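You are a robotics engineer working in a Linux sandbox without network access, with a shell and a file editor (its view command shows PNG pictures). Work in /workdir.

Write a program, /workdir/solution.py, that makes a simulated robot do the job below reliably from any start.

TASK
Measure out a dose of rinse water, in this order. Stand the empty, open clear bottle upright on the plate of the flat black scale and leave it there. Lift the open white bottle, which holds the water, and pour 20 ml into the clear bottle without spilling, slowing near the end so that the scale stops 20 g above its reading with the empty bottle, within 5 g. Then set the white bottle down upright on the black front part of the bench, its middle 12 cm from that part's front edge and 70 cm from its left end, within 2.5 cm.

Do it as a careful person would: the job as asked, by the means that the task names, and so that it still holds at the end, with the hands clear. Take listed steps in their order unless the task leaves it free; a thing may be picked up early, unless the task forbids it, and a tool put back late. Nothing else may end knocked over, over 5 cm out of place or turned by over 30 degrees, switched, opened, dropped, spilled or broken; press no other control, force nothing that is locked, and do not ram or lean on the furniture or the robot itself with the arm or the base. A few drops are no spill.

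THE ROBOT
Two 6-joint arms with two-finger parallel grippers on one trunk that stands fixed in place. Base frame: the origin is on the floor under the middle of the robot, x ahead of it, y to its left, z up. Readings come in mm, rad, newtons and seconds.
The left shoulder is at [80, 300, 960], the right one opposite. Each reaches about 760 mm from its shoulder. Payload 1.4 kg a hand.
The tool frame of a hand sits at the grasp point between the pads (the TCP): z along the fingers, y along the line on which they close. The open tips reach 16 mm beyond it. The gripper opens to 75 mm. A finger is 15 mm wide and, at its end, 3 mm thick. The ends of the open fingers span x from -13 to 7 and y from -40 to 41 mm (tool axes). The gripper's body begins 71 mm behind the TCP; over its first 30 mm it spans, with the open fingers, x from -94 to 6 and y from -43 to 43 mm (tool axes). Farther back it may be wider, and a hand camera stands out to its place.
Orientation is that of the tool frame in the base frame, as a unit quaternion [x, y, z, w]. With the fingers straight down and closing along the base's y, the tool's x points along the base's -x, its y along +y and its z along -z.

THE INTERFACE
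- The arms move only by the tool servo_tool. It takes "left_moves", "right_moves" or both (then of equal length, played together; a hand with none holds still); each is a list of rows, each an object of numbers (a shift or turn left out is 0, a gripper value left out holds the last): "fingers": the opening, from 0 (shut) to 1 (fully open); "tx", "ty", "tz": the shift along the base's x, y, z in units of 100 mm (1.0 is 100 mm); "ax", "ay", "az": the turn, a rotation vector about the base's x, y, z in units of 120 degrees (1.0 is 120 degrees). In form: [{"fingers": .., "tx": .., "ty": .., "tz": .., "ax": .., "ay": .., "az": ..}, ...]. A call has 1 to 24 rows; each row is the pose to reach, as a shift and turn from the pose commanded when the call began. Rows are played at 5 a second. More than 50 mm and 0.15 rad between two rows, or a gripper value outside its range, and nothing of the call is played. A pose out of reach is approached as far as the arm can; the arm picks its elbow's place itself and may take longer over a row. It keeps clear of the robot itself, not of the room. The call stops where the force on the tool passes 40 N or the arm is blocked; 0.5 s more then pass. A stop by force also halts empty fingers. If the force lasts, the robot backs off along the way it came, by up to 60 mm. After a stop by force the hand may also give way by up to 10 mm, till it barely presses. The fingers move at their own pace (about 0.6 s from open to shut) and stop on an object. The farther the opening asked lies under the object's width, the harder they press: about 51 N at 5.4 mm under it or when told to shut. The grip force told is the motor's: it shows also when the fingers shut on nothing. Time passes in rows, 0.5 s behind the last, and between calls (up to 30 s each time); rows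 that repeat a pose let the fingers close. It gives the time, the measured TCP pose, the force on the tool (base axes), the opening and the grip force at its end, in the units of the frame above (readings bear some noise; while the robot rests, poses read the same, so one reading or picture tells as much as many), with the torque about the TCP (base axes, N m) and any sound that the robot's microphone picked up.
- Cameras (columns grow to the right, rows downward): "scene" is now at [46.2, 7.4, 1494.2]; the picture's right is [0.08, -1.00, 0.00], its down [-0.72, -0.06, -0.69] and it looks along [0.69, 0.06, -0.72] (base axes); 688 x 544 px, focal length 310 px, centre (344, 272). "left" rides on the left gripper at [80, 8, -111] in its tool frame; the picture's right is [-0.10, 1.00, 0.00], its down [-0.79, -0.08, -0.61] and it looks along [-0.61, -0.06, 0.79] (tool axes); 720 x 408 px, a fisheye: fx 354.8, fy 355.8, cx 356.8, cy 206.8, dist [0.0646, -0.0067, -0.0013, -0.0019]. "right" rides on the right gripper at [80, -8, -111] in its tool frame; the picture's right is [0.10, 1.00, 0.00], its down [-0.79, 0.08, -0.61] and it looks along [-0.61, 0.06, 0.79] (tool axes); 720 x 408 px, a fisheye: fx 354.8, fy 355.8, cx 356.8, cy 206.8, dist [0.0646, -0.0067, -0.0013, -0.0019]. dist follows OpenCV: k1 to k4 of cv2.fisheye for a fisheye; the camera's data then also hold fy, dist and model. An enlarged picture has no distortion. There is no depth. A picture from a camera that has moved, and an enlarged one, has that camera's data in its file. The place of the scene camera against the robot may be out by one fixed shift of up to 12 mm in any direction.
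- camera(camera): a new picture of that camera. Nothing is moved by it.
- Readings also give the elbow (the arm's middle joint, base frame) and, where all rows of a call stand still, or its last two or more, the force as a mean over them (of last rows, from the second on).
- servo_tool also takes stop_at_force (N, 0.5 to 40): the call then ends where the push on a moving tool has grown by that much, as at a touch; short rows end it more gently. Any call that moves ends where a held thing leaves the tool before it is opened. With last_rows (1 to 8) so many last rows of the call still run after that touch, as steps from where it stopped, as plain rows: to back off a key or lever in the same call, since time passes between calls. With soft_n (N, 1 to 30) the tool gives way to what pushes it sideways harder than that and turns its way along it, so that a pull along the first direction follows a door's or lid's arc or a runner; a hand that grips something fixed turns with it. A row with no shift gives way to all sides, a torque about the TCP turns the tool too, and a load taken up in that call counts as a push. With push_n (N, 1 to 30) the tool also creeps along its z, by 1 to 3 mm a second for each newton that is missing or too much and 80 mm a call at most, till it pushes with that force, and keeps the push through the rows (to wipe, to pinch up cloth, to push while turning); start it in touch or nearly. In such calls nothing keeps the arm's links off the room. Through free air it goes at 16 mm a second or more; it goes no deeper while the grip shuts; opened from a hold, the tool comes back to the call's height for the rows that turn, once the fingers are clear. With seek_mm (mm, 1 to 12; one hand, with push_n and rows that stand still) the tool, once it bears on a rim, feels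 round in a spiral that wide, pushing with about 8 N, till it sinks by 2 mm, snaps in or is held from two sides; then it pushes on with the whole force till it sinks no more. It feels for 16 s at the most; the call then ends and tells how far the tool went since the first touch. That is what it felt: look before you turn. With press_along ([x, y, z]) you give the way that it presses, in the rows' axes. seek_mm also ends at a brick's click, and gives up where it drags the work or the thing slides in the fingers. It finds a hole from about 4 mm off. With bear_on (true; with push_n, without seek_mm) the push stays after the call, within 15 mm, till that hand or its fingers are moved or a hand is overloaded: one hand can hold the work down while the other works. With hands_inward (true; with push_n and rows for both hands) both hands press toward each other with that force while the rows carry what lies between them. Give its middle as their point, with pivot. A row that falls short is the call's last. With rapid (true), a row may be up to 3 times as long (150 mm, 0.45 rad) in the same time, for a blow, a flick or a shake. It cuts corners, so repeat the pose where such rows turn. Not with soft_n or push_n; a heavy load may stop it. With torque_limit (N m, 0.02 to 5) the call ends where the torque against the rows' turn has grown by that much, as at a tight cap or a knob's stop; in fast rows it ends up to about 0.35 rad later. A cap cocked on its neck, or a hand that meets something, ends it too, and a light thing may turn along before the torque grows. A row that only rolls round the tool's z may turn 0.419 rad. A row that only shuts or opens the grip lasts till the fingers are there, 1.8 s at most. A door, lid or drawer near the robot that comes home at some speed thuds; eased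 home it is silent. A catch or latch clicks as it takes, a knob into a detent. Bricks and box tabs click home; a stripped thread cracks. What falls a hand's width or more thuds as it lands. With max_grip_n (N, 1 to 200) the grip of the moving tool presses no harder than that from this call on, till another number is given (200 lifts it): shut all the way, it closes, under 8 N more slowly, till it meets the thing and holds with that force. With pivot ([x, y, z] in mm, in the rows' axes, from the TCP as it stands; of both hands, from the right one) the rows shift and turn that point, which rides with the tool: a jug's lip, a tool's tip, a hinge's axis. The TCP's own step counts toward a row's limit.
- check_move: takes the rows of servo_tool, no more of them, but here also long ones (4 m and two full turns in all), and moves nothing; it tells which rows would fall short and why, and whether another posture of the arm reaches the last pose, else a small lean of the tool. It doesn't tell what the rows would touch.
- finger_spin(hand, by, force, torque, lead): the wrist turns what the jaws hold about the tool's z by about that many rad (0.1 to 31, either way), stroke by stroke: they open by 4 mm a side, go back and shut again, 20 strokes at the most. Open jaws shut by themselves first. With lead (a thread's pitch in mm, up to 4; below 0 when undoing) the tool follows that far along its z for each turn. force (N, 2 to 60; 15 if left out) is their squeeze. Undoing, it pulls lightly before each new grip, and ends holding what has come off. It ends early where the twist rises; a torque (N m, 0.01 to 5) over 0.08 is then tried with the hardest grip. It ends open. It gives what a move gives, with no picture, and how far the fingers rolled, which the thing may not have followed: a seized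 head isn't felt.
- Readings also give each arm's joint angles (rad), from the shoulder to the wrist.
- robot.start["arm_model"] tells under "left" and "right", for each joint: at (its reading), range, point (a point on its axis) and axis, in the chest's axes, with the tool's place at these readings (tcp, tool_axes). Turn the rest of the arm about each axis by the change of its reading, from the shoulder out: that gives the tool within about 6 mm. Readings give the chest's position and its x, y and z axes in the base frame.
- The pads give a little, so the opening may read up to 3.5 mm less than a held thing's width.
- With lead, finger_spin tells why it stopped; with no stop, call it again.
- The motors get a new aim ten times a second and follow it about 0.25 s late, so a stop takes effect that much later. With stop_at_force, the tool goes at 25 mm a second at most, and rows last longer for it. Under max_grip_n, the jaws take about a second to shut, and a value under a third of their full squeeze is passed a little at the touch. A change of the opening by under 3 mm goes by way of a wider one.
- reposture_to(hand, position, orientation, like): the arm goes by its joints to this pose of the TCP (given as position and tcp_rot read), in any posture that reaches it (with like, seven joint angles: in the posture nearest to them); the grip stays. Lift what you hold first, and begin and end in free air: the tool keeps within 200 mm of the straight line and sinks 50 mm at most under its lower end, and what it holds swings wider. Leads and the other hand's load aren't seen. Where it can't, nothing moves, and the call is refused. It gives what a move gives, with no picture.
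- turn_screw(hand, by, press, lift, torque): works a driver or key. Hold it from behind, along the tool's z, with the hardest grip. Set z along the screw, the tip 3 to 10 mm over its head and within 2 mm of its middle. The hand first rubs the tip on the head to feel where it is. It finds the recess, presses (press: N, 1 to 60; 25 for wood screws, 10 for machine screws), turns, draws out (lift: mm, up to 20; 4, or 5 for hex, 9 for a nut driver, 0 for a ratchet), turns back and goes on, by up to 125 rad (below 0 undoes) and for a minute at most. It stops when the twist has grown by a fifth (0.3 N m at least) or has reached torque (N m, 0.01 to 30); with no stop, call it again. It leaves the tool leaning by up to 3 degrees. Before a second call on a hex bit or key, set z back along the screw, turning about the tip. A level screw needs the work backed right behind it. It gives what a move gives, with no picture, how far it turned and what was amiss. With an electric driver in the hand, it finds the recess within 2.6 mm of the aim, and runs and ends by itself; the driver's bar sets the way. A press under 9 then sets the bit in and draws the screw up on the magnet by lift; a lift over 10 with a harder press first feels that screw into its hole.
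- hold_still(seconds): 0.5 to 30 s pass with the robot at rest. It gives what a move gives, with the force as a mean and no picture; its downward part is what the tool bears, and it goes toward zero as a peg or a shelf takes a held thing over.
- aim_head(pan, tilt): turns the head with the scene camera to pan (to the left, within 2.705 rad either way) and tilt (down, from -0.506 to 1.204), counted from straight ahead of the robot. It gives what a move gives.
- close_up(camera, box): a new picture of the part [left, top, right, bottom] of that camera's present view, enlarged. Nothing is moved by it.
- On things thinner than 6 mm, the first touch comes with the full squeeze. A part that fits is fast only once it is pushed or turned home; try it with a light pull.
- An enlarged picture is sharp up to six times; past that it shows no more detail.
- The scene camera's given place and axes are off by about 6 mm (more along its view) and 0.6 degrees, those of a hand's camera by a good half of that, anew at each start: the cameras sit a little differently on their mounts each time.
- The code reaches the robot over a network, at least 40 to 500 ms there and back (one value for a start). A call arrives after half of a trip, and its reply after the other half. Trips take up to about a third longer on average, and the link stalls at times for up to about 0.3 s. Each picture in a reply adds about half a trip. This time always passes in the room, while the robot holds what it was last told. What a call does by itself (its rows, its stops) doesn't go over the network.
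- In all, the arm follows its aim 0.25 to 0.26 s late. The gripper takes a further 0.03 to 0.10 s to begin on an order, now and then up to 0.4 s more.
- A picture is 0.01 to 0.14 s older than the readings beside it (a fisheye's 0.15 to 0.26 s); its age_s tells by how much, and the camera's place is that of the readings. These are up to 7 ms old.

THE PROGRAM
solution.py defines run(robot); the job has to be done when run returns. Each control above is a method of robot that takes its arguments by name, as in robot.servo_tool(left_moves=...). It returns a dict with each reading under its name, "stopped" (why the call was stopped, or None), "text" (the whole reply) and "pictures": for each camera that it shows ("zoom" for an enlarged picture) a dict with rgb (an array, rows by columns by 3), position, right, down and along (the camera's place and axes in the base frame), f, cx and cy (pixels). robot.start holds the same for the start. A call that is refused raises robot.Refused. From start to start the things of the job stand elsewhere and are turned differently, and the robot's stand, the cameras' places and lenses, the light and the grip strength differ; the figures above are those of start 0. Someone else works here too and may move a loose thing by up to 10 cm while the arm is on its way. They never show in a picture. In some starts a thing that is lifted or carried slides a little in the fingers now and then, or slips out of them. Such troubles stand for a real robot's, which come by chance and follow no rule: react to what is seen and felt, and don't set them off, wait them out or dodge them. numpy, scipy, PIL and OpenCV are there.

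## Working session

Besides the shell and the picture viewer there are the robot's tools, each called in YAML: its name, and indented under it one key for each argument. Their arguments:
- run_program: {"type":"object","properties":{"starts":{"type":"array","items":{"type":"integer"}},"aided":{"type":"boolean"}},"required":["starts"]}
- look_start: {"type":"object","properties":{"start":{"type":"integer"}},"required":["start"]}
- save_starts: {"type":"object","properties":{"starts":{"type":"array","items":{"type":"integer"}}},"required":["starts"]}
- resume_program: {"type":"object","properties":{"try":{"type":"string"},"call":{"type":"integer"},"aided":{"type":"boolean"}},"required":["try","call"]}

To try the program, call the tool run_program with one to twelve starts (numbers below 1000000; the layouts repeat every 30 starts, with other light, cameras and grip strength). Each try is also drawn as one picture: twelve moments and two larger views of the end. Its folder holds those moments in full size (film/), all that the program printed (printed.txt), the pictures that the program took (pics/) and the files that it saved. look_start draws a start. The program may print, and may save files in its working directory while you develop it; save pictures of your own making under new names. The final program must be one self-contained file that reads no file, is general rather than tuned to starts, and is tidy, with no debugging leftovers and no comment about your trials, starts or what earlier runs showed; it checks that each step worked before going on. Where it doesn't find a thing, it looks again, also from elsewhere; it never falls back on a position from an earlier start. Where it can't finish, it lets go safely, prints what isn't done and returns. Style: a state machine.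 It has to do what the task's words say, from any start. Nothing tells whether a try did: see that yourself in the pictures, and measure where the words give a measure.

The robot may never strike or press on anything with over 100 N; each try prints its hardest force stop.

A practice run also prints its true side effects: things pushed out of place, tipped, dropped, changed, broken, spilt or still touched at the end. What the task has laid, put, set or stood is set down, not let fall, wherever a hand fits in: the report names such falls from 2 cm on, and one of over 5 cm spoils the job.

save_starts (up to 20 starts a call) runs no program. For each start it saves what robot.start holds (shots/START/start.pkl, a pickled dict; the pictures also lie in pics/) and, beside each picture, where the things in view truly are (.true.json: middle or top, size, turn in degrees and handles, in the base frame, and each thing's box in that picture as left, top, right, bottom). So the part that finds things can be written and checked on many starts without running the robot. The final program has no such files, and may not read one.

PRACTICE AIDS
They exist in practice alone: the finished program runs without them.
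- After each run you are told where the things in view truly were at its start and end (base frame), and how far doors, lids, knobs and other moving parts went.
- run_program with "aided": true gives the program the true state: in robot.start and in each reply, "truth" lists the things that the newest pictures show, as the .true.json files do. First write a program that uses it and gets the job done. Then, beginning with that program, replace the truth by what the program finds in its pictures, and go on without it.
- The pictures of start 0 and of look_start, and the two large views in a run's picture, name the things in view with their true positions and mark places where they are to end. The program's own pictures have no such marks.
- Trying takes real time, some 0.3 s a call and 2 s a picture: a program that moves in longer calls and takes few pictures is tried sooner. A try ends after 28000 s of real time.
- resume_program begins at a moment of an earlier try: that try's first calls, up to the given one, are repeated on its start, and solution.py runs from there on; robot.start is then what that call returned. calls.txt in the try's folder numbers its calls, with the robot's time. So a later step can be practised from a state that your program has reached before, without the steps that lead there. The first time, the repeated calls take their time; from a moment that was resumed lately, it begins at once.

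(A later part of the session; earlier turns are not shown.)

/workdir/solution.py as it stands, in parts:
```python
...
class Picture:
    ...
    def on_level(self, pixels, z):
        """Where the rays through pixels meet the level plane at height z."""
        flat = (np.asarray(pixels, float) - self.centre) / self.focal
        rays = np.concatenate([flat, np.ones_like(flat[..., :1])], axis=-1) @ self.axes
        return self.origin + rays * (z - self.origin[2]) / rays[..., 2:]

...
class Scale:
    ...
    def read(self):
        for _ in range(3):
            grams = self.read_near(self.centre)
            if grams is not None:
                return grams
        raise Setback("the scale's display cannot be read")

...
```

```bash
cd /workdir; cat src/d_things.py
```

```text
# ---------------------------------------------------------------- the things of the job

class Scale:
    """The scale, known by its display."""

    def __init__(self, link):
        self.link = link
        self.centre, self.yaw = None, 0.0

    def find(self, picture):
        if all(self.read_near(centre) is None for centre, _ in find_displays(picture, (550, 0), (280, 420), 1.0)):
            raise Setback("the scale is not to be seen")

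    def spot(self):
        """The place for the clear bottle: the plate's middle, or a little nearer where that is far for the right arm."""
        middle = self.centre + PLATE_BEHIND_DISPLAY * heading(self.yaw)
        reach = (middle - self.link.arms["right"].base) * [1, 1, 0]
        return middle - np.clip(np.linalg.norm(reach) - 595, 0, 35) * unit(reach)

    def read_near(self, place):
        """The grams on a display near a place, which is then taken for the scale's, or None."""
        picture = self.link.close_up("scene", place, 70)
        for centre, yaw in find_displays(picture, place, (55, 70), 0.5):
            grams = read_display(picture, centre, yaw)
            if grams is not None:
                self.centre, self.yaw = centre, yaw
                return grams
        return None

    def read(self):
        for _ in range(3):
            grams = self.read_near(self.centre)
            if grams is not None:
                return grams
        raise Setback("the scale's display cannot be read")

    def read_at_rest(self):
        """The mean of three readings in a row that agree."""
        readings = []
        for _ in range(10):
            self.link.wait(0.5)
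            readings = [*readings[-2:], self.read()]
            if len(readings) == 3 and np.ptp(readings) <= 2:
                return float(np.mean(readings))
        raise Setback("the scale does not come to rest")


class Bottle:
    """A bottle together with the arm that handles it."""

    LOOKS = ((160, 55, 10), (110, 25, 5), (62, 0, 0))  # mm short of the grip, mm higher, degrees steeper
    CARRY_SPEED = 45.0  # mm a second

    def __init__(self, link, name, shape, side, grip_height, pitch, short, squeeze, weight):
        self.link, self.name, self.shape, self.arm = link, name, shape, link.arms[side]
        self.grip_height, self.pitch, self.short = grip_height, pitch, short
        self.squeeze, self.weight = squeeze, weight
        self.foot = None  # where it stands, or stood last, by the head's camera
        self.offset = np.zeros(3)  # from there to where it stands by its arm's readings
        self.held = False
        self.foot_in_hand = self.axes_at_grip = self.pitch_at_grip = None
        self.slid = 0.0  # degrees that it has turned in the fingers

    def look_for(self, middle, spread, other=None):
        """Its foot as the head's camera sees it, up to about twice the spread from a place, or None."""
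        box = np.array([(x, y, z) for x in (-2, 2) for y in (-2, 2) for z in (0, 1)])
        picture = self.link.close_up("scene", middle + box * (spread, spread, self.shape.height), 45)
        if other is not None:
            other.hide_in(picture, 4)
        freedoms = [*across_floor(picture, middle, spread, 1.2 * spread), slide(15 * unit(middle - picture.origin))]
        foot, _, quality = self.shape.fit(picture, middle, UP, freedoms, 4, 1)
        needed = self.shape.sure * np.interp(spread, (25, 85), (0.8, 1))  # a narrow search meets fewer chance matches
        return picture.on_level(picture.project(foot), middle[2]) if quality > needed else None

    def scout(self, middle, spread, other=None):
        """Search with the hand's camera from above, and let the head's look closely where that has found it."""
        azimuth = bearing(middle - self.arm.base)
        reach = max(np.linalg.norm((middle - self.arm.base)[:2]) - 220, 270)
        self.arm.travel((self.arm.base + reach * heading(azimuth)) * [1, 1, 0] + 1020 * UP, hand_axes(azimuth, 72))
        picture = self.link.look(self.arm.side)
        hide_gripper(picture, *self.arm.pose())
        if other is not None:
            other.hide_in(picture, 25)
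        freedoms = [*across_floor(picture, middle, spread, spread), slide(8 * UP), *leaning(picture, 2, picture.origin)]
        foot, _, quality = self.shape.fit(picture, middle, UP, freedoms, 5, 1.5)
        self.arm.park()
        if quality < self.shape.sure:
            return None
        return self.look_for(picture.on_level(picture.project(foot), middle[2]), 25, other)

    def hide_in(self, picture, margin):
        picture.hide(self.foot + np.outer((10, self.shape.height - 30), UP), self.shape.radius + margin)

    def confirm(self):
        """Check with the head's camera that it still stands where it stood."""
        foot = self.look_for(self.foot, 12)
        if foot is None:
            raise Setback(f"the {self.name} is no longer where it was")
        self.foot = foot

    def sight(self, spread):
        """Find it with the hand's camera. As it stands upright, it also tells how the hand truly leans."""
        picture = self.link.look(self.arm.side)
        place, axes = self.arm.pose()
        hide_gripper(picture, place, axes)
        expected = self.foot + self.offset
        freedoms = [*across_floor(picture, expected, spread, spread), slide(min(spread / 2, 8) * UP),
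                    *leaning(picture, min(spread / 5, 4), place - 80 * axes[:, 2])]
        foot, up, quality = self.shape.fit(picture, expected, UP, freedoms, 3, 0.5, self.shape.reversed_worth)
        if quality < 0.6:
            raise Setback(f"the {self.arm.side} hand does not see the {self.name} where it should be")
        upright = turn(np.cross(up, UP))
        self.arm.correct(upright)
        self.offset = place + upright @ (foot - place) - self.foot

    def grip_pose(self, short, higher=0, steeper=0):
        """A pose on the way to the grip, pitched more where the wrist cannot bend far enough."""
        foot = self.foot + self.offset
        azimuth = bearing(foot - self.arm.base)
        place = foot + (self.grip_height + higher) * UP - short * heading(azimuth)
        for more in range(0, 22, 2):
            axes = hand_axes(azimuth, self.pitch + steeper + more)
            if self.arm.reaches(place, axes):
                return place, axes
        raise Setback(f"the {self.name} is out of reach")

    def advance(self, short):
        """Go on toward the grip without working the wrist, whose play would throw the fingers sideways."""
        place, axes = self.arm.pose()
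        foot = self.foot + self.offset
        azimuth = bearing(foot - self.arm.base)
        axes = turn(UP * np.radians(azimuth - bearing(place - self.arm.base))) @ axes
        self.arm.move(foot + self.grip_height * UP - short * heading(azimuth), axes, speed=50)

    def off_centre(self):
        """Look again, and tell how far it stands aside of the fingers' way."""
        before = self.offset
        self.sight(8)
        if np.linalg.norm(self.offset - before) > 15:
            raise Setback(f"the {self.name} has moved")
        place = self.arm.pose()[0]
        return abs((self.foot + self.offset - place) @ heading(bearing(place - self.arm.base) + 90))

    def approach(self):
        """Bring the open fingers round it, looking again and again on the way."""
        arm = self.arm
        arm.travel(*self.grip_pose(*self.LOOKS[0]))
        place, axes = arm.pose()
        arm.slip -= axes.T @ find_fingers(self.link.look(arm.side), place, axes)
        self.confirm()
        self.sight(20)
        for look in self.LOOKS[1:]:
            arm.move(*self.grip_pose(*look), speed=80)
            self.off_centre()
        for _ in range(4):
            self.advance(28)
            if self.off_centre() < 2:
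                break
        self.advance(self.short)

    def pick_up(self):
        self.approach()
        self.held = True
        self.arm.grip(0.0, max_grip_n=self.squeeze)
        place, axes = self.arm.pose()
        foot = self.foot + self.offset
        foot -= axes[:, 1] * (axes[:, 1] @ (foot + self.grip_height * UP - place))
        self.foot_in_hand, self.axes_at_grip = axes.T @ (foot - place), axes
        self.pitch_at_grip, self.slid = -np.degrees(np.arcsin(axes[2, 2])), 0.0
        self.arm.weight_at = self.in_hand(60)
        self.check_hold()
        self.arm.follow([(place + height * UP, axes) for height in range(4)], weight=self.weight)
        self.arm.move(place + 50 * UP, axes, speed=self.CARRY_SPEED)
        self.check_hold()

    def in_hand(self, height):
        """A point on its axis, in tool axes."""
        return self.foot_in_hand + height * self.axes_at_grip.T @ UP

    def turn_in_hand(self, angle):
        """Take note that it has turned by an angle about the line on which the fingers close."""
        rotation = turn([0, angle, 0])
        self.foot_in_hand, self.axes_at_grip = rotation @ self.foot_in_hand, self.axes_at_grip @ rotation.T
        self.slid += abs(np.degrees(angle))

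    def in_fingers(self):
        return -7 < self.arm.reading("gripper_width") - 2 * self.shape.radius < 2

    def check_hold(self):
        if not self.in_fingers():
            raise Setback(f"the {self.name} is not in the fingers")

    def upright(self, azimuth):
        """The tool axes that hold it upright with the fingers pointing along an azimuth."""
        return turn(UP * np.radians(azimuth - bearing(self.axes_at_grip[:, 2]))) @ self.axes_at_grip

    def landing_pose(self, spot, azimuth):
        axes = self.upright(azimuth)
        return spot + self.offset - axes @ self.foot_in_hand, axes

    def carry_over(self, spot, azimuth):
        """Carry it over a spot, high enough to clear it even after sliding in the fingers."""
        place, axes = self.landing_pose(spot, azimuth)
        self.arm.settle(place + 36 * UP, axes, within=4, speed=self.CARRY_SPEED)
        self.check_hold()

    def set_down(self, spot, azimuth):
        """Set it down from over a spot, let go and draw the fingers back."""
        self.arm.touch_down(*self.landing_pose(spot, azimuth))
        place, axes = self.arm.pose()
        self.foot, self.offset = spot, place + axes @ self.foot_in_hand - spot
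        self.let_go()
        self.arm.move(place - 50 * heading(azimuth) + 25 * UP, turn(0.1 * heading(azimuth + 90)) @ axes, speed=50)

    def let_go(self):
        self.arm.grip(1.0)
        self.held, self.arm.weight = False, 0.0

    def put_back(self):
        """Stand it where it was picked up, or just open the fingers if it is no longer in them."""
        if self.in_fingers():
            azimuth = bearing(self.axes_at_grip[:, 2])
            self.carry_over(self.foot, azimuth)
            self.set_down(self.foot, azimuth)
        else:
            self.let_go()


class Spout:
    """The white bottle's lip, led over the clear bottle's mouth while the left hand's camera watches both.

    The large joints move only in jerks, so they stop while the lip is still high, and the wrist alone does the rest."""

    AXIS = 38  # the azimuth that the bottle is tilted about
    TOWARD, ASIDE = heading(AXIS + 90), heading(AXIS)
    LIP_RADIUS = 11.0
    VIEWS = (-35, -57)  # the azimuths that the left hand looks along
    POISED, POURING = 68.0, 78.0  # the tilts at which the wrist takes over, and near which the water comes
    # The lip's way: for each tilt, how many mm it is past the mouth's middle, aside of it and over it.
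    # A trickle clings to the neck and falls behind the lip while a stream shoots ahead, so the way ends low.
    WAY = np.array([(0, -120, -40, 30), (30, -70, -25, 35), (55, -32, 0, 24), (POISED, -5, 0, 20),
                    (72, -2, 0, 13), (74, 0.5, 0, 10), (POURING, 0.5, 0, 7.5)])

    def __init__(self, link, clear, white):
        self.link, self.clear, self.white = link, clear, white
        self.view = self.VIEWS[0]
        self.target = None  # the clear bottle's mouth by the right arm's readings
        self.tilt, self.raised = 0.0, 0.0

    def watch(self, view):
        """Bring the left hand's camera level with the clear bottle's mouth and find the bottle from there."""
        clear, self.view = self.clear, view
        mouth = clear.foot + clear.offset + clear.shape.height * UP
        pose = mouth - 145 * heading(view) - 15 * UP, hand_axes(view, 41)
        if np.linalg.norm(clear.arm.pose()[0] - pose[0]) > 200:
            clear.arm.travel(*pose)
        else:
            clear.arm.move(*pose)
        clear.sight(14)

    def lip_goal(self, tilt):
        past, aside, over = (np.interp(tilt, self.WAY[:, 0], column) for column in self.WAY.T[1:])
        return self.target + past * self.TOWARD + aside * self.ASIDE + (over + self.raised) * UP

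    def pose(self, tilt, farther=0.0):
        """The right hand's pose for a tilt.

        The hand also goes round the bottle, as far as its reach allows, to keep its lower finger off the clear one."""
        white, lean = self.white, turn(-np.radians(tilt) * self.ASIDE)
        reach = (self.target - white.arm.base)[:2]
        last = self.AXIS + white.pitch_at_grip + np.interp(np.linalg.norm(reach), (630, 670), (9, 4)) + farther
        axes = lean @ white.upright(np.interp(tilt, (0, 30, 55, 67), (bearing(reach) - 6, self.AXIS + 3, last - 8, last)))
        mouth = self.lip_goal(tilt) - self.LIP_RADIUS * lean @ self.TOWARD
        return mouth - axes @ white.in_hand(white.shape.height), axes

    def mouth(self, q):
        """The white mouth's middle and axis at the right arm's joint angles q."""
        place, axes, _ = self.white.arm.forward(q)
        return place + axes @ self.white.in_hand(self.white.shape.height), axes @ self.white.axes_at_grip.T @ UP

    def lip(self, q):
        """The white mouth's lowest point."""
        middle, up = self.mouth(q)
        return middle + self.LIP_RADIUS * unit(up[2] * up - UP)

    def tilt_at(self, q):
        return float(np.degrees(np.arccos(np.clip(self.mouth(q)[1][2], -1, 1))))

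    def by_wrist(self, q, tilt, slack=0.0):
        """The joint angles for a tilt that differ from q only in the wrist.

        Its roll sets the tilt. Its pitch and its yaw turn only if the lip is off its way by more than the slack."""
        lip = self.lip(q)
        place, _, jacobian = self.white.arm.forward(q)
        shifts = jacobian[:3] + np.cross(jacobian[3:].T, lip - place).T
        effects = np.array([UP @ shifts, self.TOWARD @ shifts, -np.degrees(self.ASIDE @ jacobian[3:])])[:, 3:]
        miss = self.lip_goal(tilt) - lip
        wanted = np.array([UP @ miss, self.TOWARD @ miss, tilt - self.tilt_at(q)])
        left_by_roll = wanted - effects[:, 2] * wanted[2] / effects[2, 2]
        worked = np.append(np.abs(left_by_roll[:2]) >= slack, True)
        turns = np.zeros(6)
        turns[3:][worked] = np.linalg.solve(effects[np.ix_(worked, worked)], wanted[worked])
        return q + turns

    def astray(self):
        """How far aside of the mouth's middle the lip will be when it pours, which the wrist cannot put right."""
        q = self.by_wrist(self.white.arm.joints(), max(self.tilt, self.POURING))
        return abs((self.lip(q) - self.target) @ self.ASIDE)

    def bring(self):
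        """Bring the white mouth, half tilted, into the left camera's view, and find where it truly is."""
        self.target = self.clear.foot + self.white.offset + self.clear.shape.height * UP
        self.white.arm.move(*self.pose(0), speed=self.white.CARRY_SPEED)
        self.white.check_hold()
        self.tilt_to(55)
        self.target = self.target - self.measure(10)

    def lead(self, poses, tilt):
        """Take the bottle through poses that end at a tilt."""
        self.tilt = tilt
        try:
            self.white.arm.follow(poses)
        except Setback:
            self.tilt = self.tilt_at(self.white.arm.joints())
            raise
        self.white.check_hold()

    def tilt_to(self, tilt):
        """Lead the lip along its way with the whole arm."""
        rows = int(abs(tilt - self.tilt) / 3) + 2
        self.lead([self.pose(t) for t in np.linspace(self.tilt, tilt, rows + 1)[1:]], tilt)

    def turn_joints(self, goal, tilt, degrees_a_row):
        arm = self.white.arm
        rows = int(abs(tilt - self.tilt) / degrees_a_row) + 2
        self.lead([arm.forward(q)[:2] for q in np.linspace(arm.joints(), goal, rows + 1)[1:]], tilt)

    def poise(self):
        """Bring the large joints to where the pour needs them, with the wrist turned back so that the lip is high."""
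        arm = self.white.arm
        for _ in range(6):
            near = np.linalg.norm(self.lip(arm.joints()) - self.lip_goal(self.POISED)) < 13
            if self.tilt == self.POISED and near and self.astray() < 1.2:
                break
            pouring, miss = arm.inverse(*self.pose(self.POURING, self.white.slid), arm.READY)
            if miss > 1:
                raise Setback("the clear bottle's mouth is out of the right arm's reach")
            self.turn_joints(self.by_wrist(pouring, self.POISED), self.POISED, 1.2)

    def creep_to(self, tilt, degrees_a_row=0.5):
        """Tilt with the wrist alone."""
        self.turn_joints(self.by_wrist(self.white.arm.joints(), tilt, 1.3), tilt, degrees_a_row)

    def creep_by(self, degrees):
        self.creep_to(self.tilt_at(self.white.arm.joints()) + degrees)

    def cut(self):
        """Stop the flow, with the lip still over the mouth for the last drops."""
        self.creep_to(max(self.tilt - 5, self.POISED), 6)

    def lift(self):
        """Bring the lip up to where the whole arm may move."""
        if self.tilt > self.POISED:
            self.creep_to(self.POISED, 2)

    def draw_back(self):
        """Right the bottle. The joints' play lets the lip slip forward then, so it is also drawn away."""
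        self.lift()
        self.target = self.target - 5 * self.TOWARD + 3 * UP
        self.tilt_to(0)

    def glance(self, spread):
        """What one picture tells of the white mouth's true place: the directions it can judge, and the error in them."""
        clear = self.clear
        foot = clear.foot + clear.offset
        mouth = foot + clear.shape.height * UP
        middle, up = self.mouth(self.white.arm.joints())
        expected = mouth + middle - self.target
        picture = self.link.close_up("left", [mouth - 20 * UP, expected], 22 + 1.5 * spread)
        ray = unit(expected - picture.origin)
        side = unit(np.cross(UP, ray))
        found, _, quality = clear.shape.fit(picture, foot, UP, [slide(1.5 * side), slide(1.5 * UP)], 1.0, 0.3)
        if quality < 0.25:
            raise Setback("the clear bottle's mouth is not where it was")
        freedoms = [*(slide(spread * a) for a in np.eye(3)),
                    *(swing(picture, a, 3, expected) for a in (side, unit(np.cross(side, up))))]
        ring, _, quality = WHITE_MOUTH.fit(picture, expected, up, freedoms, 1.5, 0.3)
        if quality < WHITE_MOUTH.sure:
            raise Setback("the white bottle's mouth is not to be seen")
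        judged = np.eye(3) - np.outer(ray, ray)
        return judged, judged @ (ring - expected - (found - foot))

    def measure(self, spread):
        """The error in the white mouth's place, from both views in turn until a view shows the same as before."""
        glances = [self.glance(spread)]
        for _ in range(6):
            self.watch(sum(self.VIEWS) - self.view)
            glances = [*glances[-2:], self.glance(spread)]
            judged, errors = zip(*glances)
            if len(errors) == 3 and np.linalg.norm(errors[2] - errors[0]) < 1.5:
                return np.linalg.solve(sum(judged) + 0.002 * np.eye(3), sum(errors))
        raise Setback("the white bottle's mouth does not keep still")

    def correct(self, error):
        """Aim anew. Where the mouth has swung back toward the hand, the bottle has turned in the fingers."""
        axes = self.white.arm.pose()[1]
        swung = np.cross(axes[:, 1], axes @ self.white.in_hand(self.white.shape.height))
        if error @ unit(swung) < -2:
            angle = error @ swung / (swung @ swung)
            self.white.turn_in_hand(angle)
            error = error - angle * swung
        self.target = self.target - error
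        if self.white.slid > 12:
            raise Setback("the white bottle has turned too far in the fingers")

    def track(self):
        """Follow a slow drift of the lip from one view. False where it has jumped or strayed aside."""
        error = self.glance(5)[1]
        if np.linalg.norm(error) > 2.0:
            return False
        self.target = self.target - error
        return self.astray() < 4.5
```

```bash
cd /workdir; cat runs/027_start138/calls.txt | cut -c1-170 | sed -n 75,260p; cat dev/q40.py
```

```text
75 118.5 s camera
76 119.4 s close_up
77 124.3 s servo_tool
78 124.6 s close_up
79 128.3 s servo_tool
80 128.6 s camera
81 129.8 s close_up
82 133.3 s servo_tool
83 133.6 s camera
84 134.7 s close_up
85 137.6 s servo_tool
86 138.8 s servo_tool
87 139.1 s close_up
88 142.8 s servo_tool
89 143.1 s camera
90 144.0 s close_up
91 147.7 s servo_tool
92 148.0 s camera
93 149.0 s close_up
94 153.8 s servo_tool
95 154.2 s close_up
96 158.2 s servo_tool
97 158.5 s close_up
98 161.0 s close_up
99 162.4 s servo_tool
100 162.7 s close_up
101 164.6 s close_up
102 165.9 s servo_tool
103 166.2 s close_up
104 168.5 s close_up
105 170.1 s servo_tool
106 170.4 s close_up
107 173.2 s close_up
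108 174.6 s servo_tool
109 174.9 s close_up
110 177.1 s close_up
111 178.5 s servo_tool
112 178.8 s close_up
113 181.2 s close_up
114 182.6 s servo_tool
115 182.9 s close_up
116 185.5 s close_up
117 186.9 s servo_tool
118 187.2 s close_up
119 189.3 s close_up
120 190.7 s servo_tool
121 191.0 s close_up
122 193.2 s close_up
123 194.6 s servo_tool
124 194.9 s close_up
125 196.9 s close_up
126 198.3 s servo_tool
127 198.6 s close_up
128 201.7 s close_up
129 203.0 s servo_tool
130 203.3 s close_up
131 205.8 s close_up
132 207.2 s servo_tool
133 207.5 s close_up
134 210.1 s close_up
135 211.5 s servo_tool
136 211.8 s close_up
137 214.3 s close_up
138 215.7 s hold_still
139 216.0 s close_up
140 217.4 s servo_tool
141 217.7 s close_up
142 219.8 s close_up
143 221.3 s hold_still
144 221.6 s close_up
145 223.0 s servo_tool
146 223.2 s close_up
147 225.6 s close_up
148 227.1 s hold_still
149 227.4 s close_up
150 228.7 s servo_tool
151 229.0 s close_up
152 231.1 s close_up
153 232.6 s hold_still
154 232.9 s close_up
155 234.3 s servo_tool
156 234.6 s close_up
157 236.5 s close_up
158 238.0 s hold_still
159 238.3 s close_up
160 239.7 s servo_tool
161 239.9 s close_up
162 242.2 s close_up
163 243.6 s hold_still
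164 243.9 s close_up
165 245.3 s servo_tool
166 245.6 s close_up
167 248.1 s close_up
168 249.6 s servo_tool
169 250.8 s hold_still
170 251.1 s close_up
171 252.6 s hold_still
172 252.9 s close_up
173 254.4 s hold_still
174 254.7 s close_up
175 256.9 s servo_tool
176 262.5 s servo_tool
177 263.6 s servo_tool
178 268.0 s servo_tool
179 269.2 s servo_tool
180 270.4 s servo_tool
181 271.6 s servo_tool
182 272.8 s servo_tool
183 274.0 s servo_tool
184 275.2 s servo_tool
185 276.4 s servo_tool
186 277.6 s servo_tool
187 278.7 s servo_tool
188 280.1 s servo_tool
189 282.1 s servo_tool
190 284.1 s servo_tool
191 286.3 s servo_tool
192 287.3 s servo_tool
193 292.6 s servo_tool
194 294.8 s servo_tool
195 296.2 s servo_tool
196 301.0 s servo_tool
197 302.2 s aim_head
198 302.5 s camera
199 303.5 s close_up
200 304.0 s close_up
201 304.5 s close_up
202 305.5 s close_up
203 307.5 s hold_still
204 307.8 s close_up
205 309.2 s hold_still
206 309.6 s close_up
207 311.0 s hold_still
208 311.3 s close_up
"""montage of the display with the empty bottle and at the end, for unaided runs"""
import sys,glob,json,cv2,numpy as np
G={'__name__':'x'}; exec(open('/workdir/solution.py').read().split('# ---- dev')[0],G)
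def load(f):
    d=json.load(open(f)); d['rgb']=cv2.imread(f[:-5]+'.png')[:,:,::-1].copy(); return d
def reading(f):
    d=load(f)
    if d['position'][2]<1300: return None
    p=G['Picture'](d); mid=p.on_level(np.array([p.width/2,p.height/2]),778.)
    for c,y in G['find_displays'](p,mid,(55,70),.5):
        g=G['read_display'](p,c,y)
        if g is not None: return g,G['top_view'](p,p.rgb,c,(22,42),.4,778.,y)[0][:,:,::-1]
tiles=[]
for run in sys.argv[1:]:
    fs=sorted(glob.glob(f'runs/{run}/pics/*_zoom.json')); first=None; seen=0
    for f in fs:
        r=reading(f)
        if r and r[0]>=15:
            seen+=1
            if seen==3: first=r; break
    last=next(r for r in map(reading,fs[::-1]) if r)
    t=np.ascontiguousarray(np.vstack([np.zeros((22,420,3),np.uint8),np.hstack([first[1],last[1]])[:,:420]]))
    cv2.putText(t,run+'  empty | end',(5,16),0,.55,(0,255,0),1); tiles.append(t); print(run,first[0],last[0])
while len(tiles)%3: tiles.append(tiles[0]*0)
cv2.imwrite('v/a.png',np.vstack([np.hstack(tiles[i:i+3]) for i in range(0,len(tiles),3)]))
```

```bash
cd /workdir; cat > dev/q50.py <<'EOF'
"""sequence of display readings and left zooms for an unaided run"""
import sys,glob,json,cv2,numpy as np
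G={'__name__':'x'}; exec(open('/workdir/solution.py').read().split('# ---- dev')[0],G)
def load(f):
    d=json.load(open(f)); d['rgb']=cv2.imread(f[:-5]+'.png')[:,:,::-1].copy(); return d
def reading(d):
    p=G['Picture'](d); mid=p.on_level(np.array([p.width/2,p.height/2]),778.)
    for c,y in G['find_displays'](p,mid,(55,70),.5):
        g=G['read_display'](p,c,y)
        if g is not None: return g
run=sys.argv[1]; lo=int(sys.argv[2]); hi=int(sys.argv[3]); step=int(sys.argv[4]) if len(sys.argv)>4 else 1
tiles=[];g=None;seq=[]
for f in sorted(glob.glob(f'runs/{run}/pics/*_zoom.json')):
    n=int(f.split('/')[-1][:3])
    if not lo<=n<=hi: continue
    d=load(f)
    if d['position'][2]>1300:
        g=reading(d); seq.append((n,g))
    else:
        im=d['rgb'][:,:,::-1]; h,w=im.shape[:2]; s=390/max(h,w)
        t=np.zeros((330,390,3),np.uint8); r=cv2.resize(im,None,fx=s,fy=s,interpolation=cv2.INTER_AREA)[:330]; t[:r.shape[0],:r.shape[1]]=r
        cv2.putText(t,f'{n} g={g}',(5,16),0,.55,(0,255,0),1); tiles.append(t)
print(seq)
tiles=tiles[::step]
while len(tiles)%4: tiles.append(tiles[0]*0)
cv2.imwrite('v/a.png',np.vstack([np.hstack(tiles[i:i+4]) for i in range(0,len(tiles),4)]))
EOF
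python dev/q50.py 027_start138 100 300
```

```text
[(119, 38), (123, 38), (126, 38), (129, 38), (133, 38), (136, 38), (140, 38), (143, 38), (146, 38), (150, 38), (153, 38), (156, 38), (160, 39), (163, 42), (165, 42), (169, 44), (171, 44), (174, 47), (176, 48), (180, 48), (182, 48), (185, 51), (187, 52), (190, 54), (193, 55), (196, 58), (199, 58), (201, 58), (203, 58), (232, 58), (233, 58), (234, None), (235, None), (237, 58), (239, 58), (241, 58)]
```

View /workdir/v/a.png

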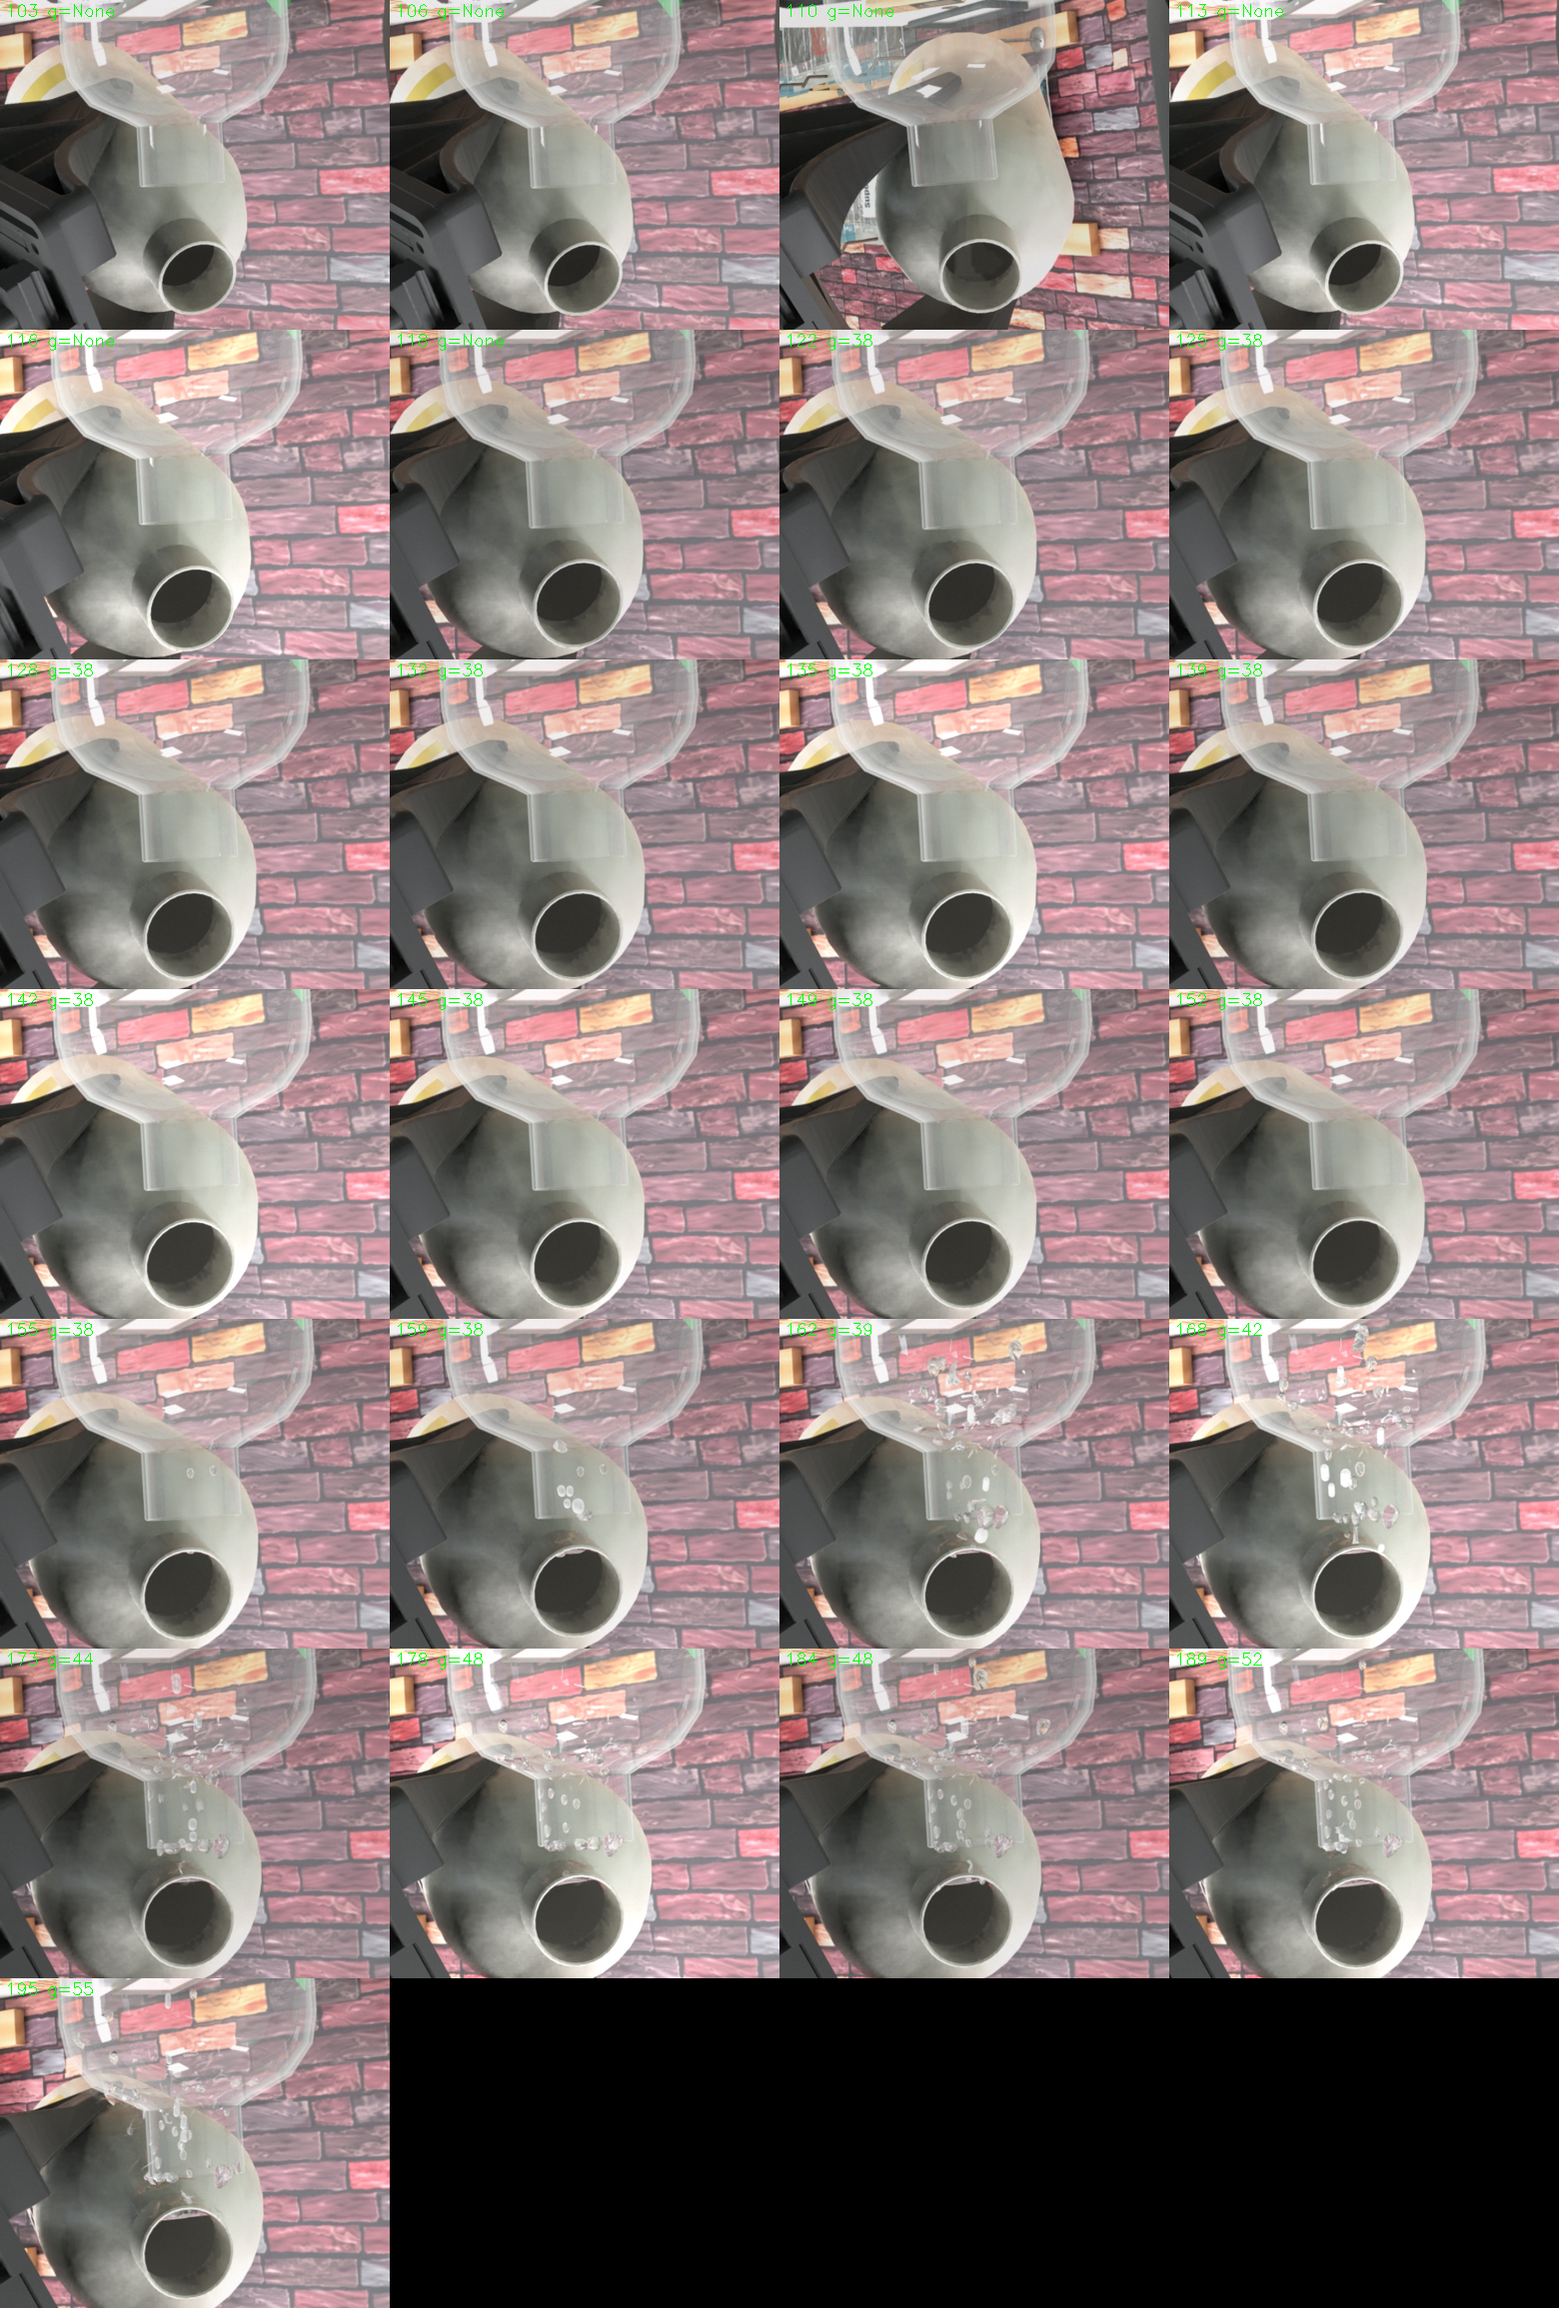

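```bash
cd /workdir; python - <<'EOF'
import cv2,numpy as np
ts=[]
for n in (159,162,168,173,189,195):
    im=cv2.imread(f'runs/027_start138/pics/{n}_zoom.png'); h,w=im.shape[:2]; print(h,w)
    c=im[int(h*.1):int(h*.85),int(w*.2):int(w*.8)][::-1,::-1]
    c=cv2.resize(c,(560,700)); cv2.putText(c,str(n),(5,20),0,.7,(0,255,0),2); ts.append(c)
cv2.imwrite('v/a.png',np.vstack([np.hstack(ts[:3]),np.hstack(ts[3:])]))
EOF
```

```text
720 720
720 720
720 720
720 720
720 720
720 720
```

View /workdir/v/a.png

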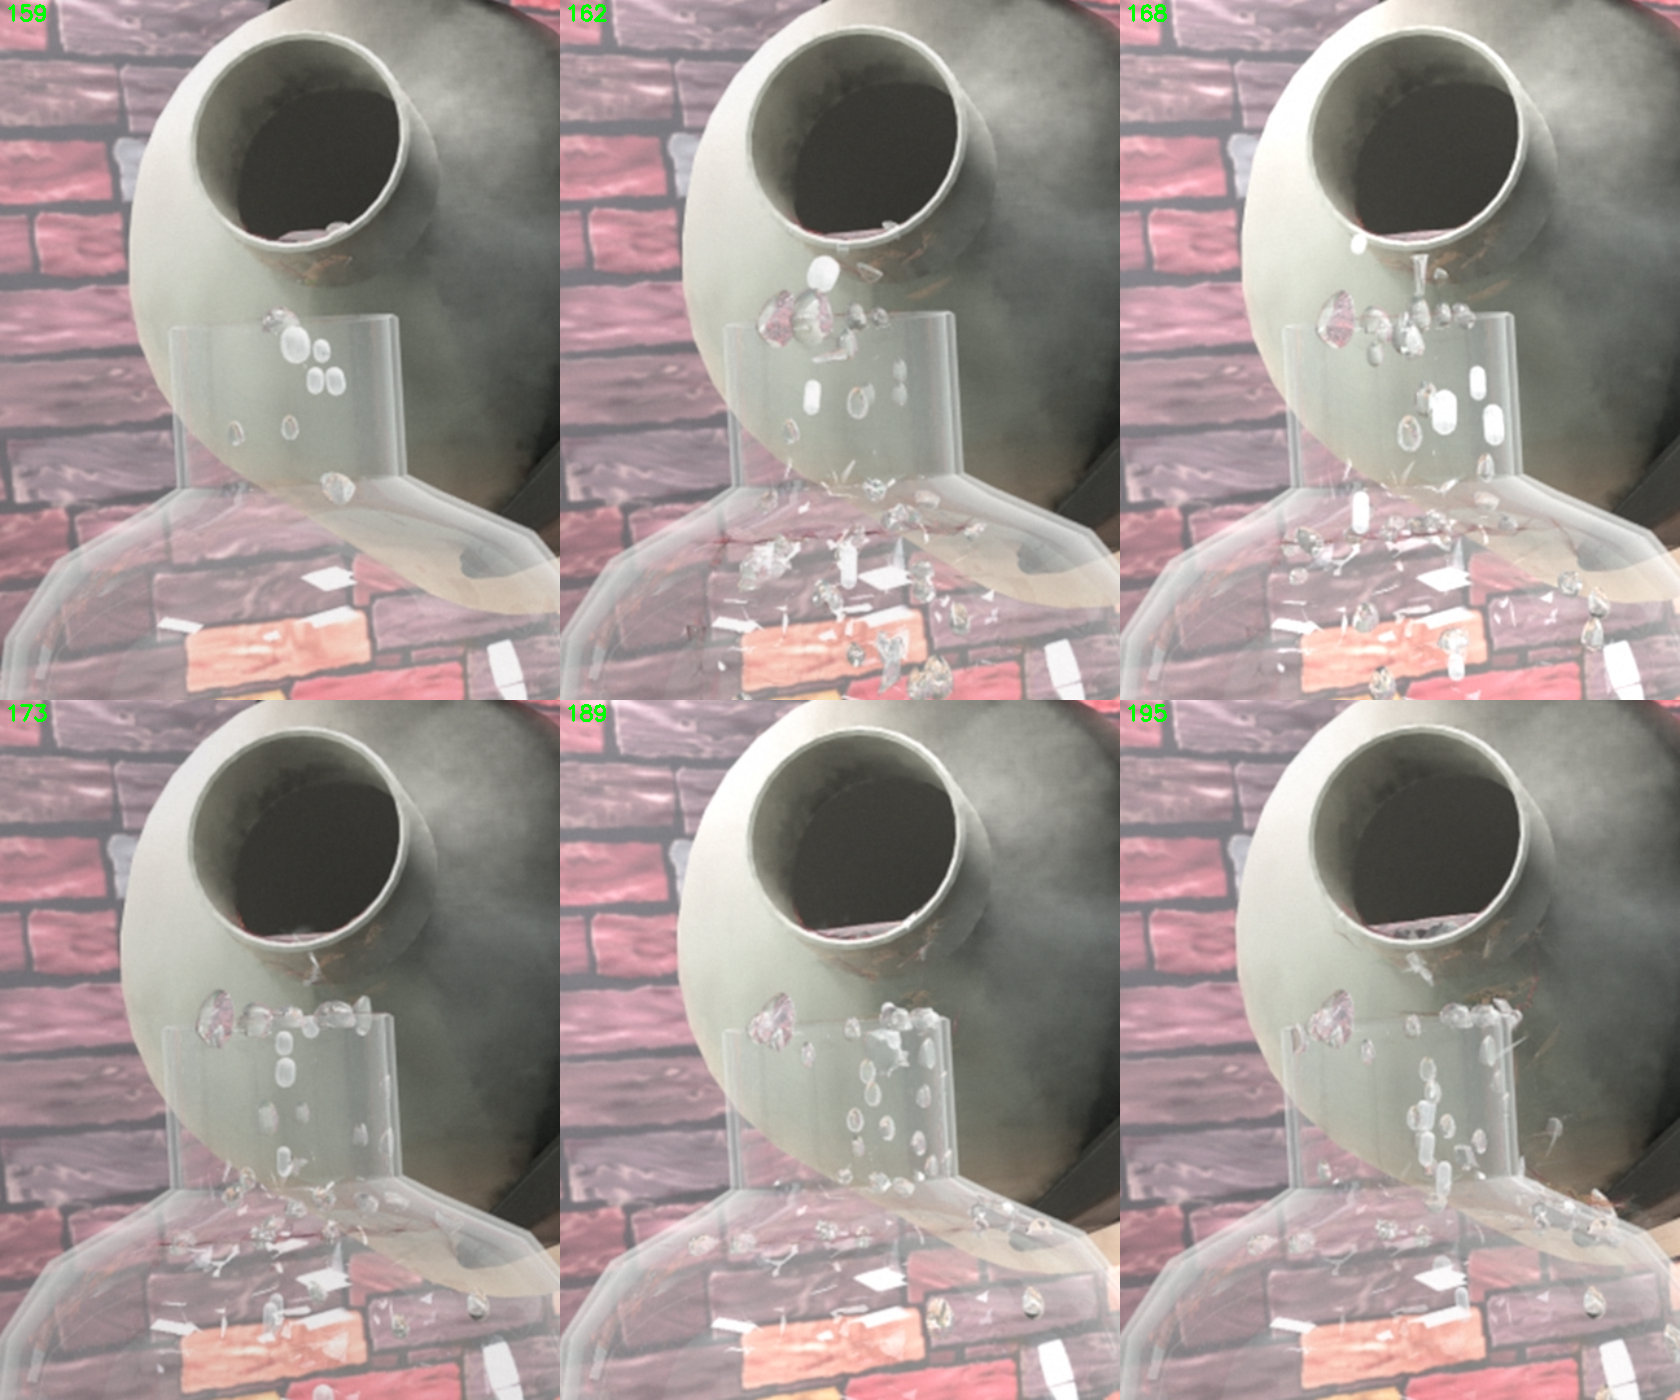

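View /workdir/runs/027_start138/film.png

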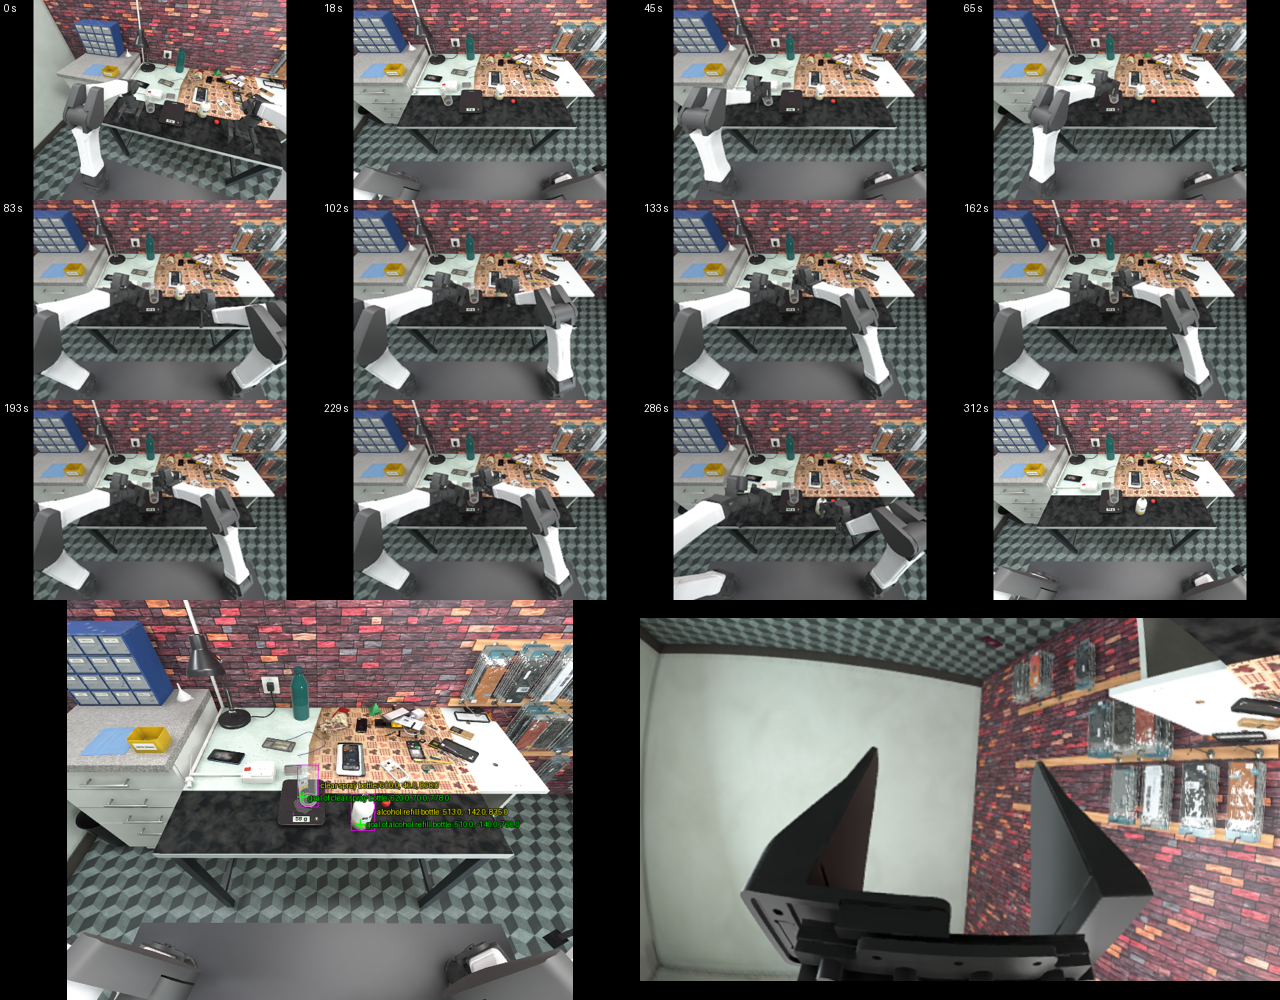

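```bash
cd /workdir; cat > dev/q51.py <<'EOF'
"""last left zoom during the pour for each run"""
import sys,glob,json,cv2,numpy as np
tiles=[]
for run in sys.argv[1:]:
    fs=[f for f in sorted(glob.glob(f'runs/{run}/pics/*_zoom.json')) if json.load(open(f))['position'][2]<1300]
    f=fs[-1]; im=cv2.imread(f[:-5]+'.png'); h,w=im.shape[:2]
    c=im[int(h*.15):int(h*.8),int(w*.2):int(w*.8)][::-1,::-1]
    c=cv2.resize(c,(400,433),interpolation=cv2.INTER_AREA); cv2.putText(c,run+' '+f.split('/')[-1][:3],(5,20),0,.6,(0,255,0),2); tiles.append(c)
while len(tiles)%4: tiles.append(tiles[0]*0)
cv2.imwrite('v/a.png',np.vstack([np.hstack(tiles[i:i+4]) for i in range(0,len(tiles),4)]))
EOF
python dev/q51.py $(cd runs; ls -d 027_*); cp v/a.png v/b.png; python dev/q51.py $(cd runs; ls -d 023_* | grep -v 131); cp v/a.png v/c.png; python dev/q40.py $(cd runs; ls -d 027_*)
```

```text
027_start136 38 57
027_start137 38 59
027_start138 38 58
027_start139 38 56
027_start140 38 60
027_start141 38 59
027_start142 38 60
027_start143 38 57
027_start144 38 57
027_start145 38 58
027_start146 38 62
027_start147 38 57
```

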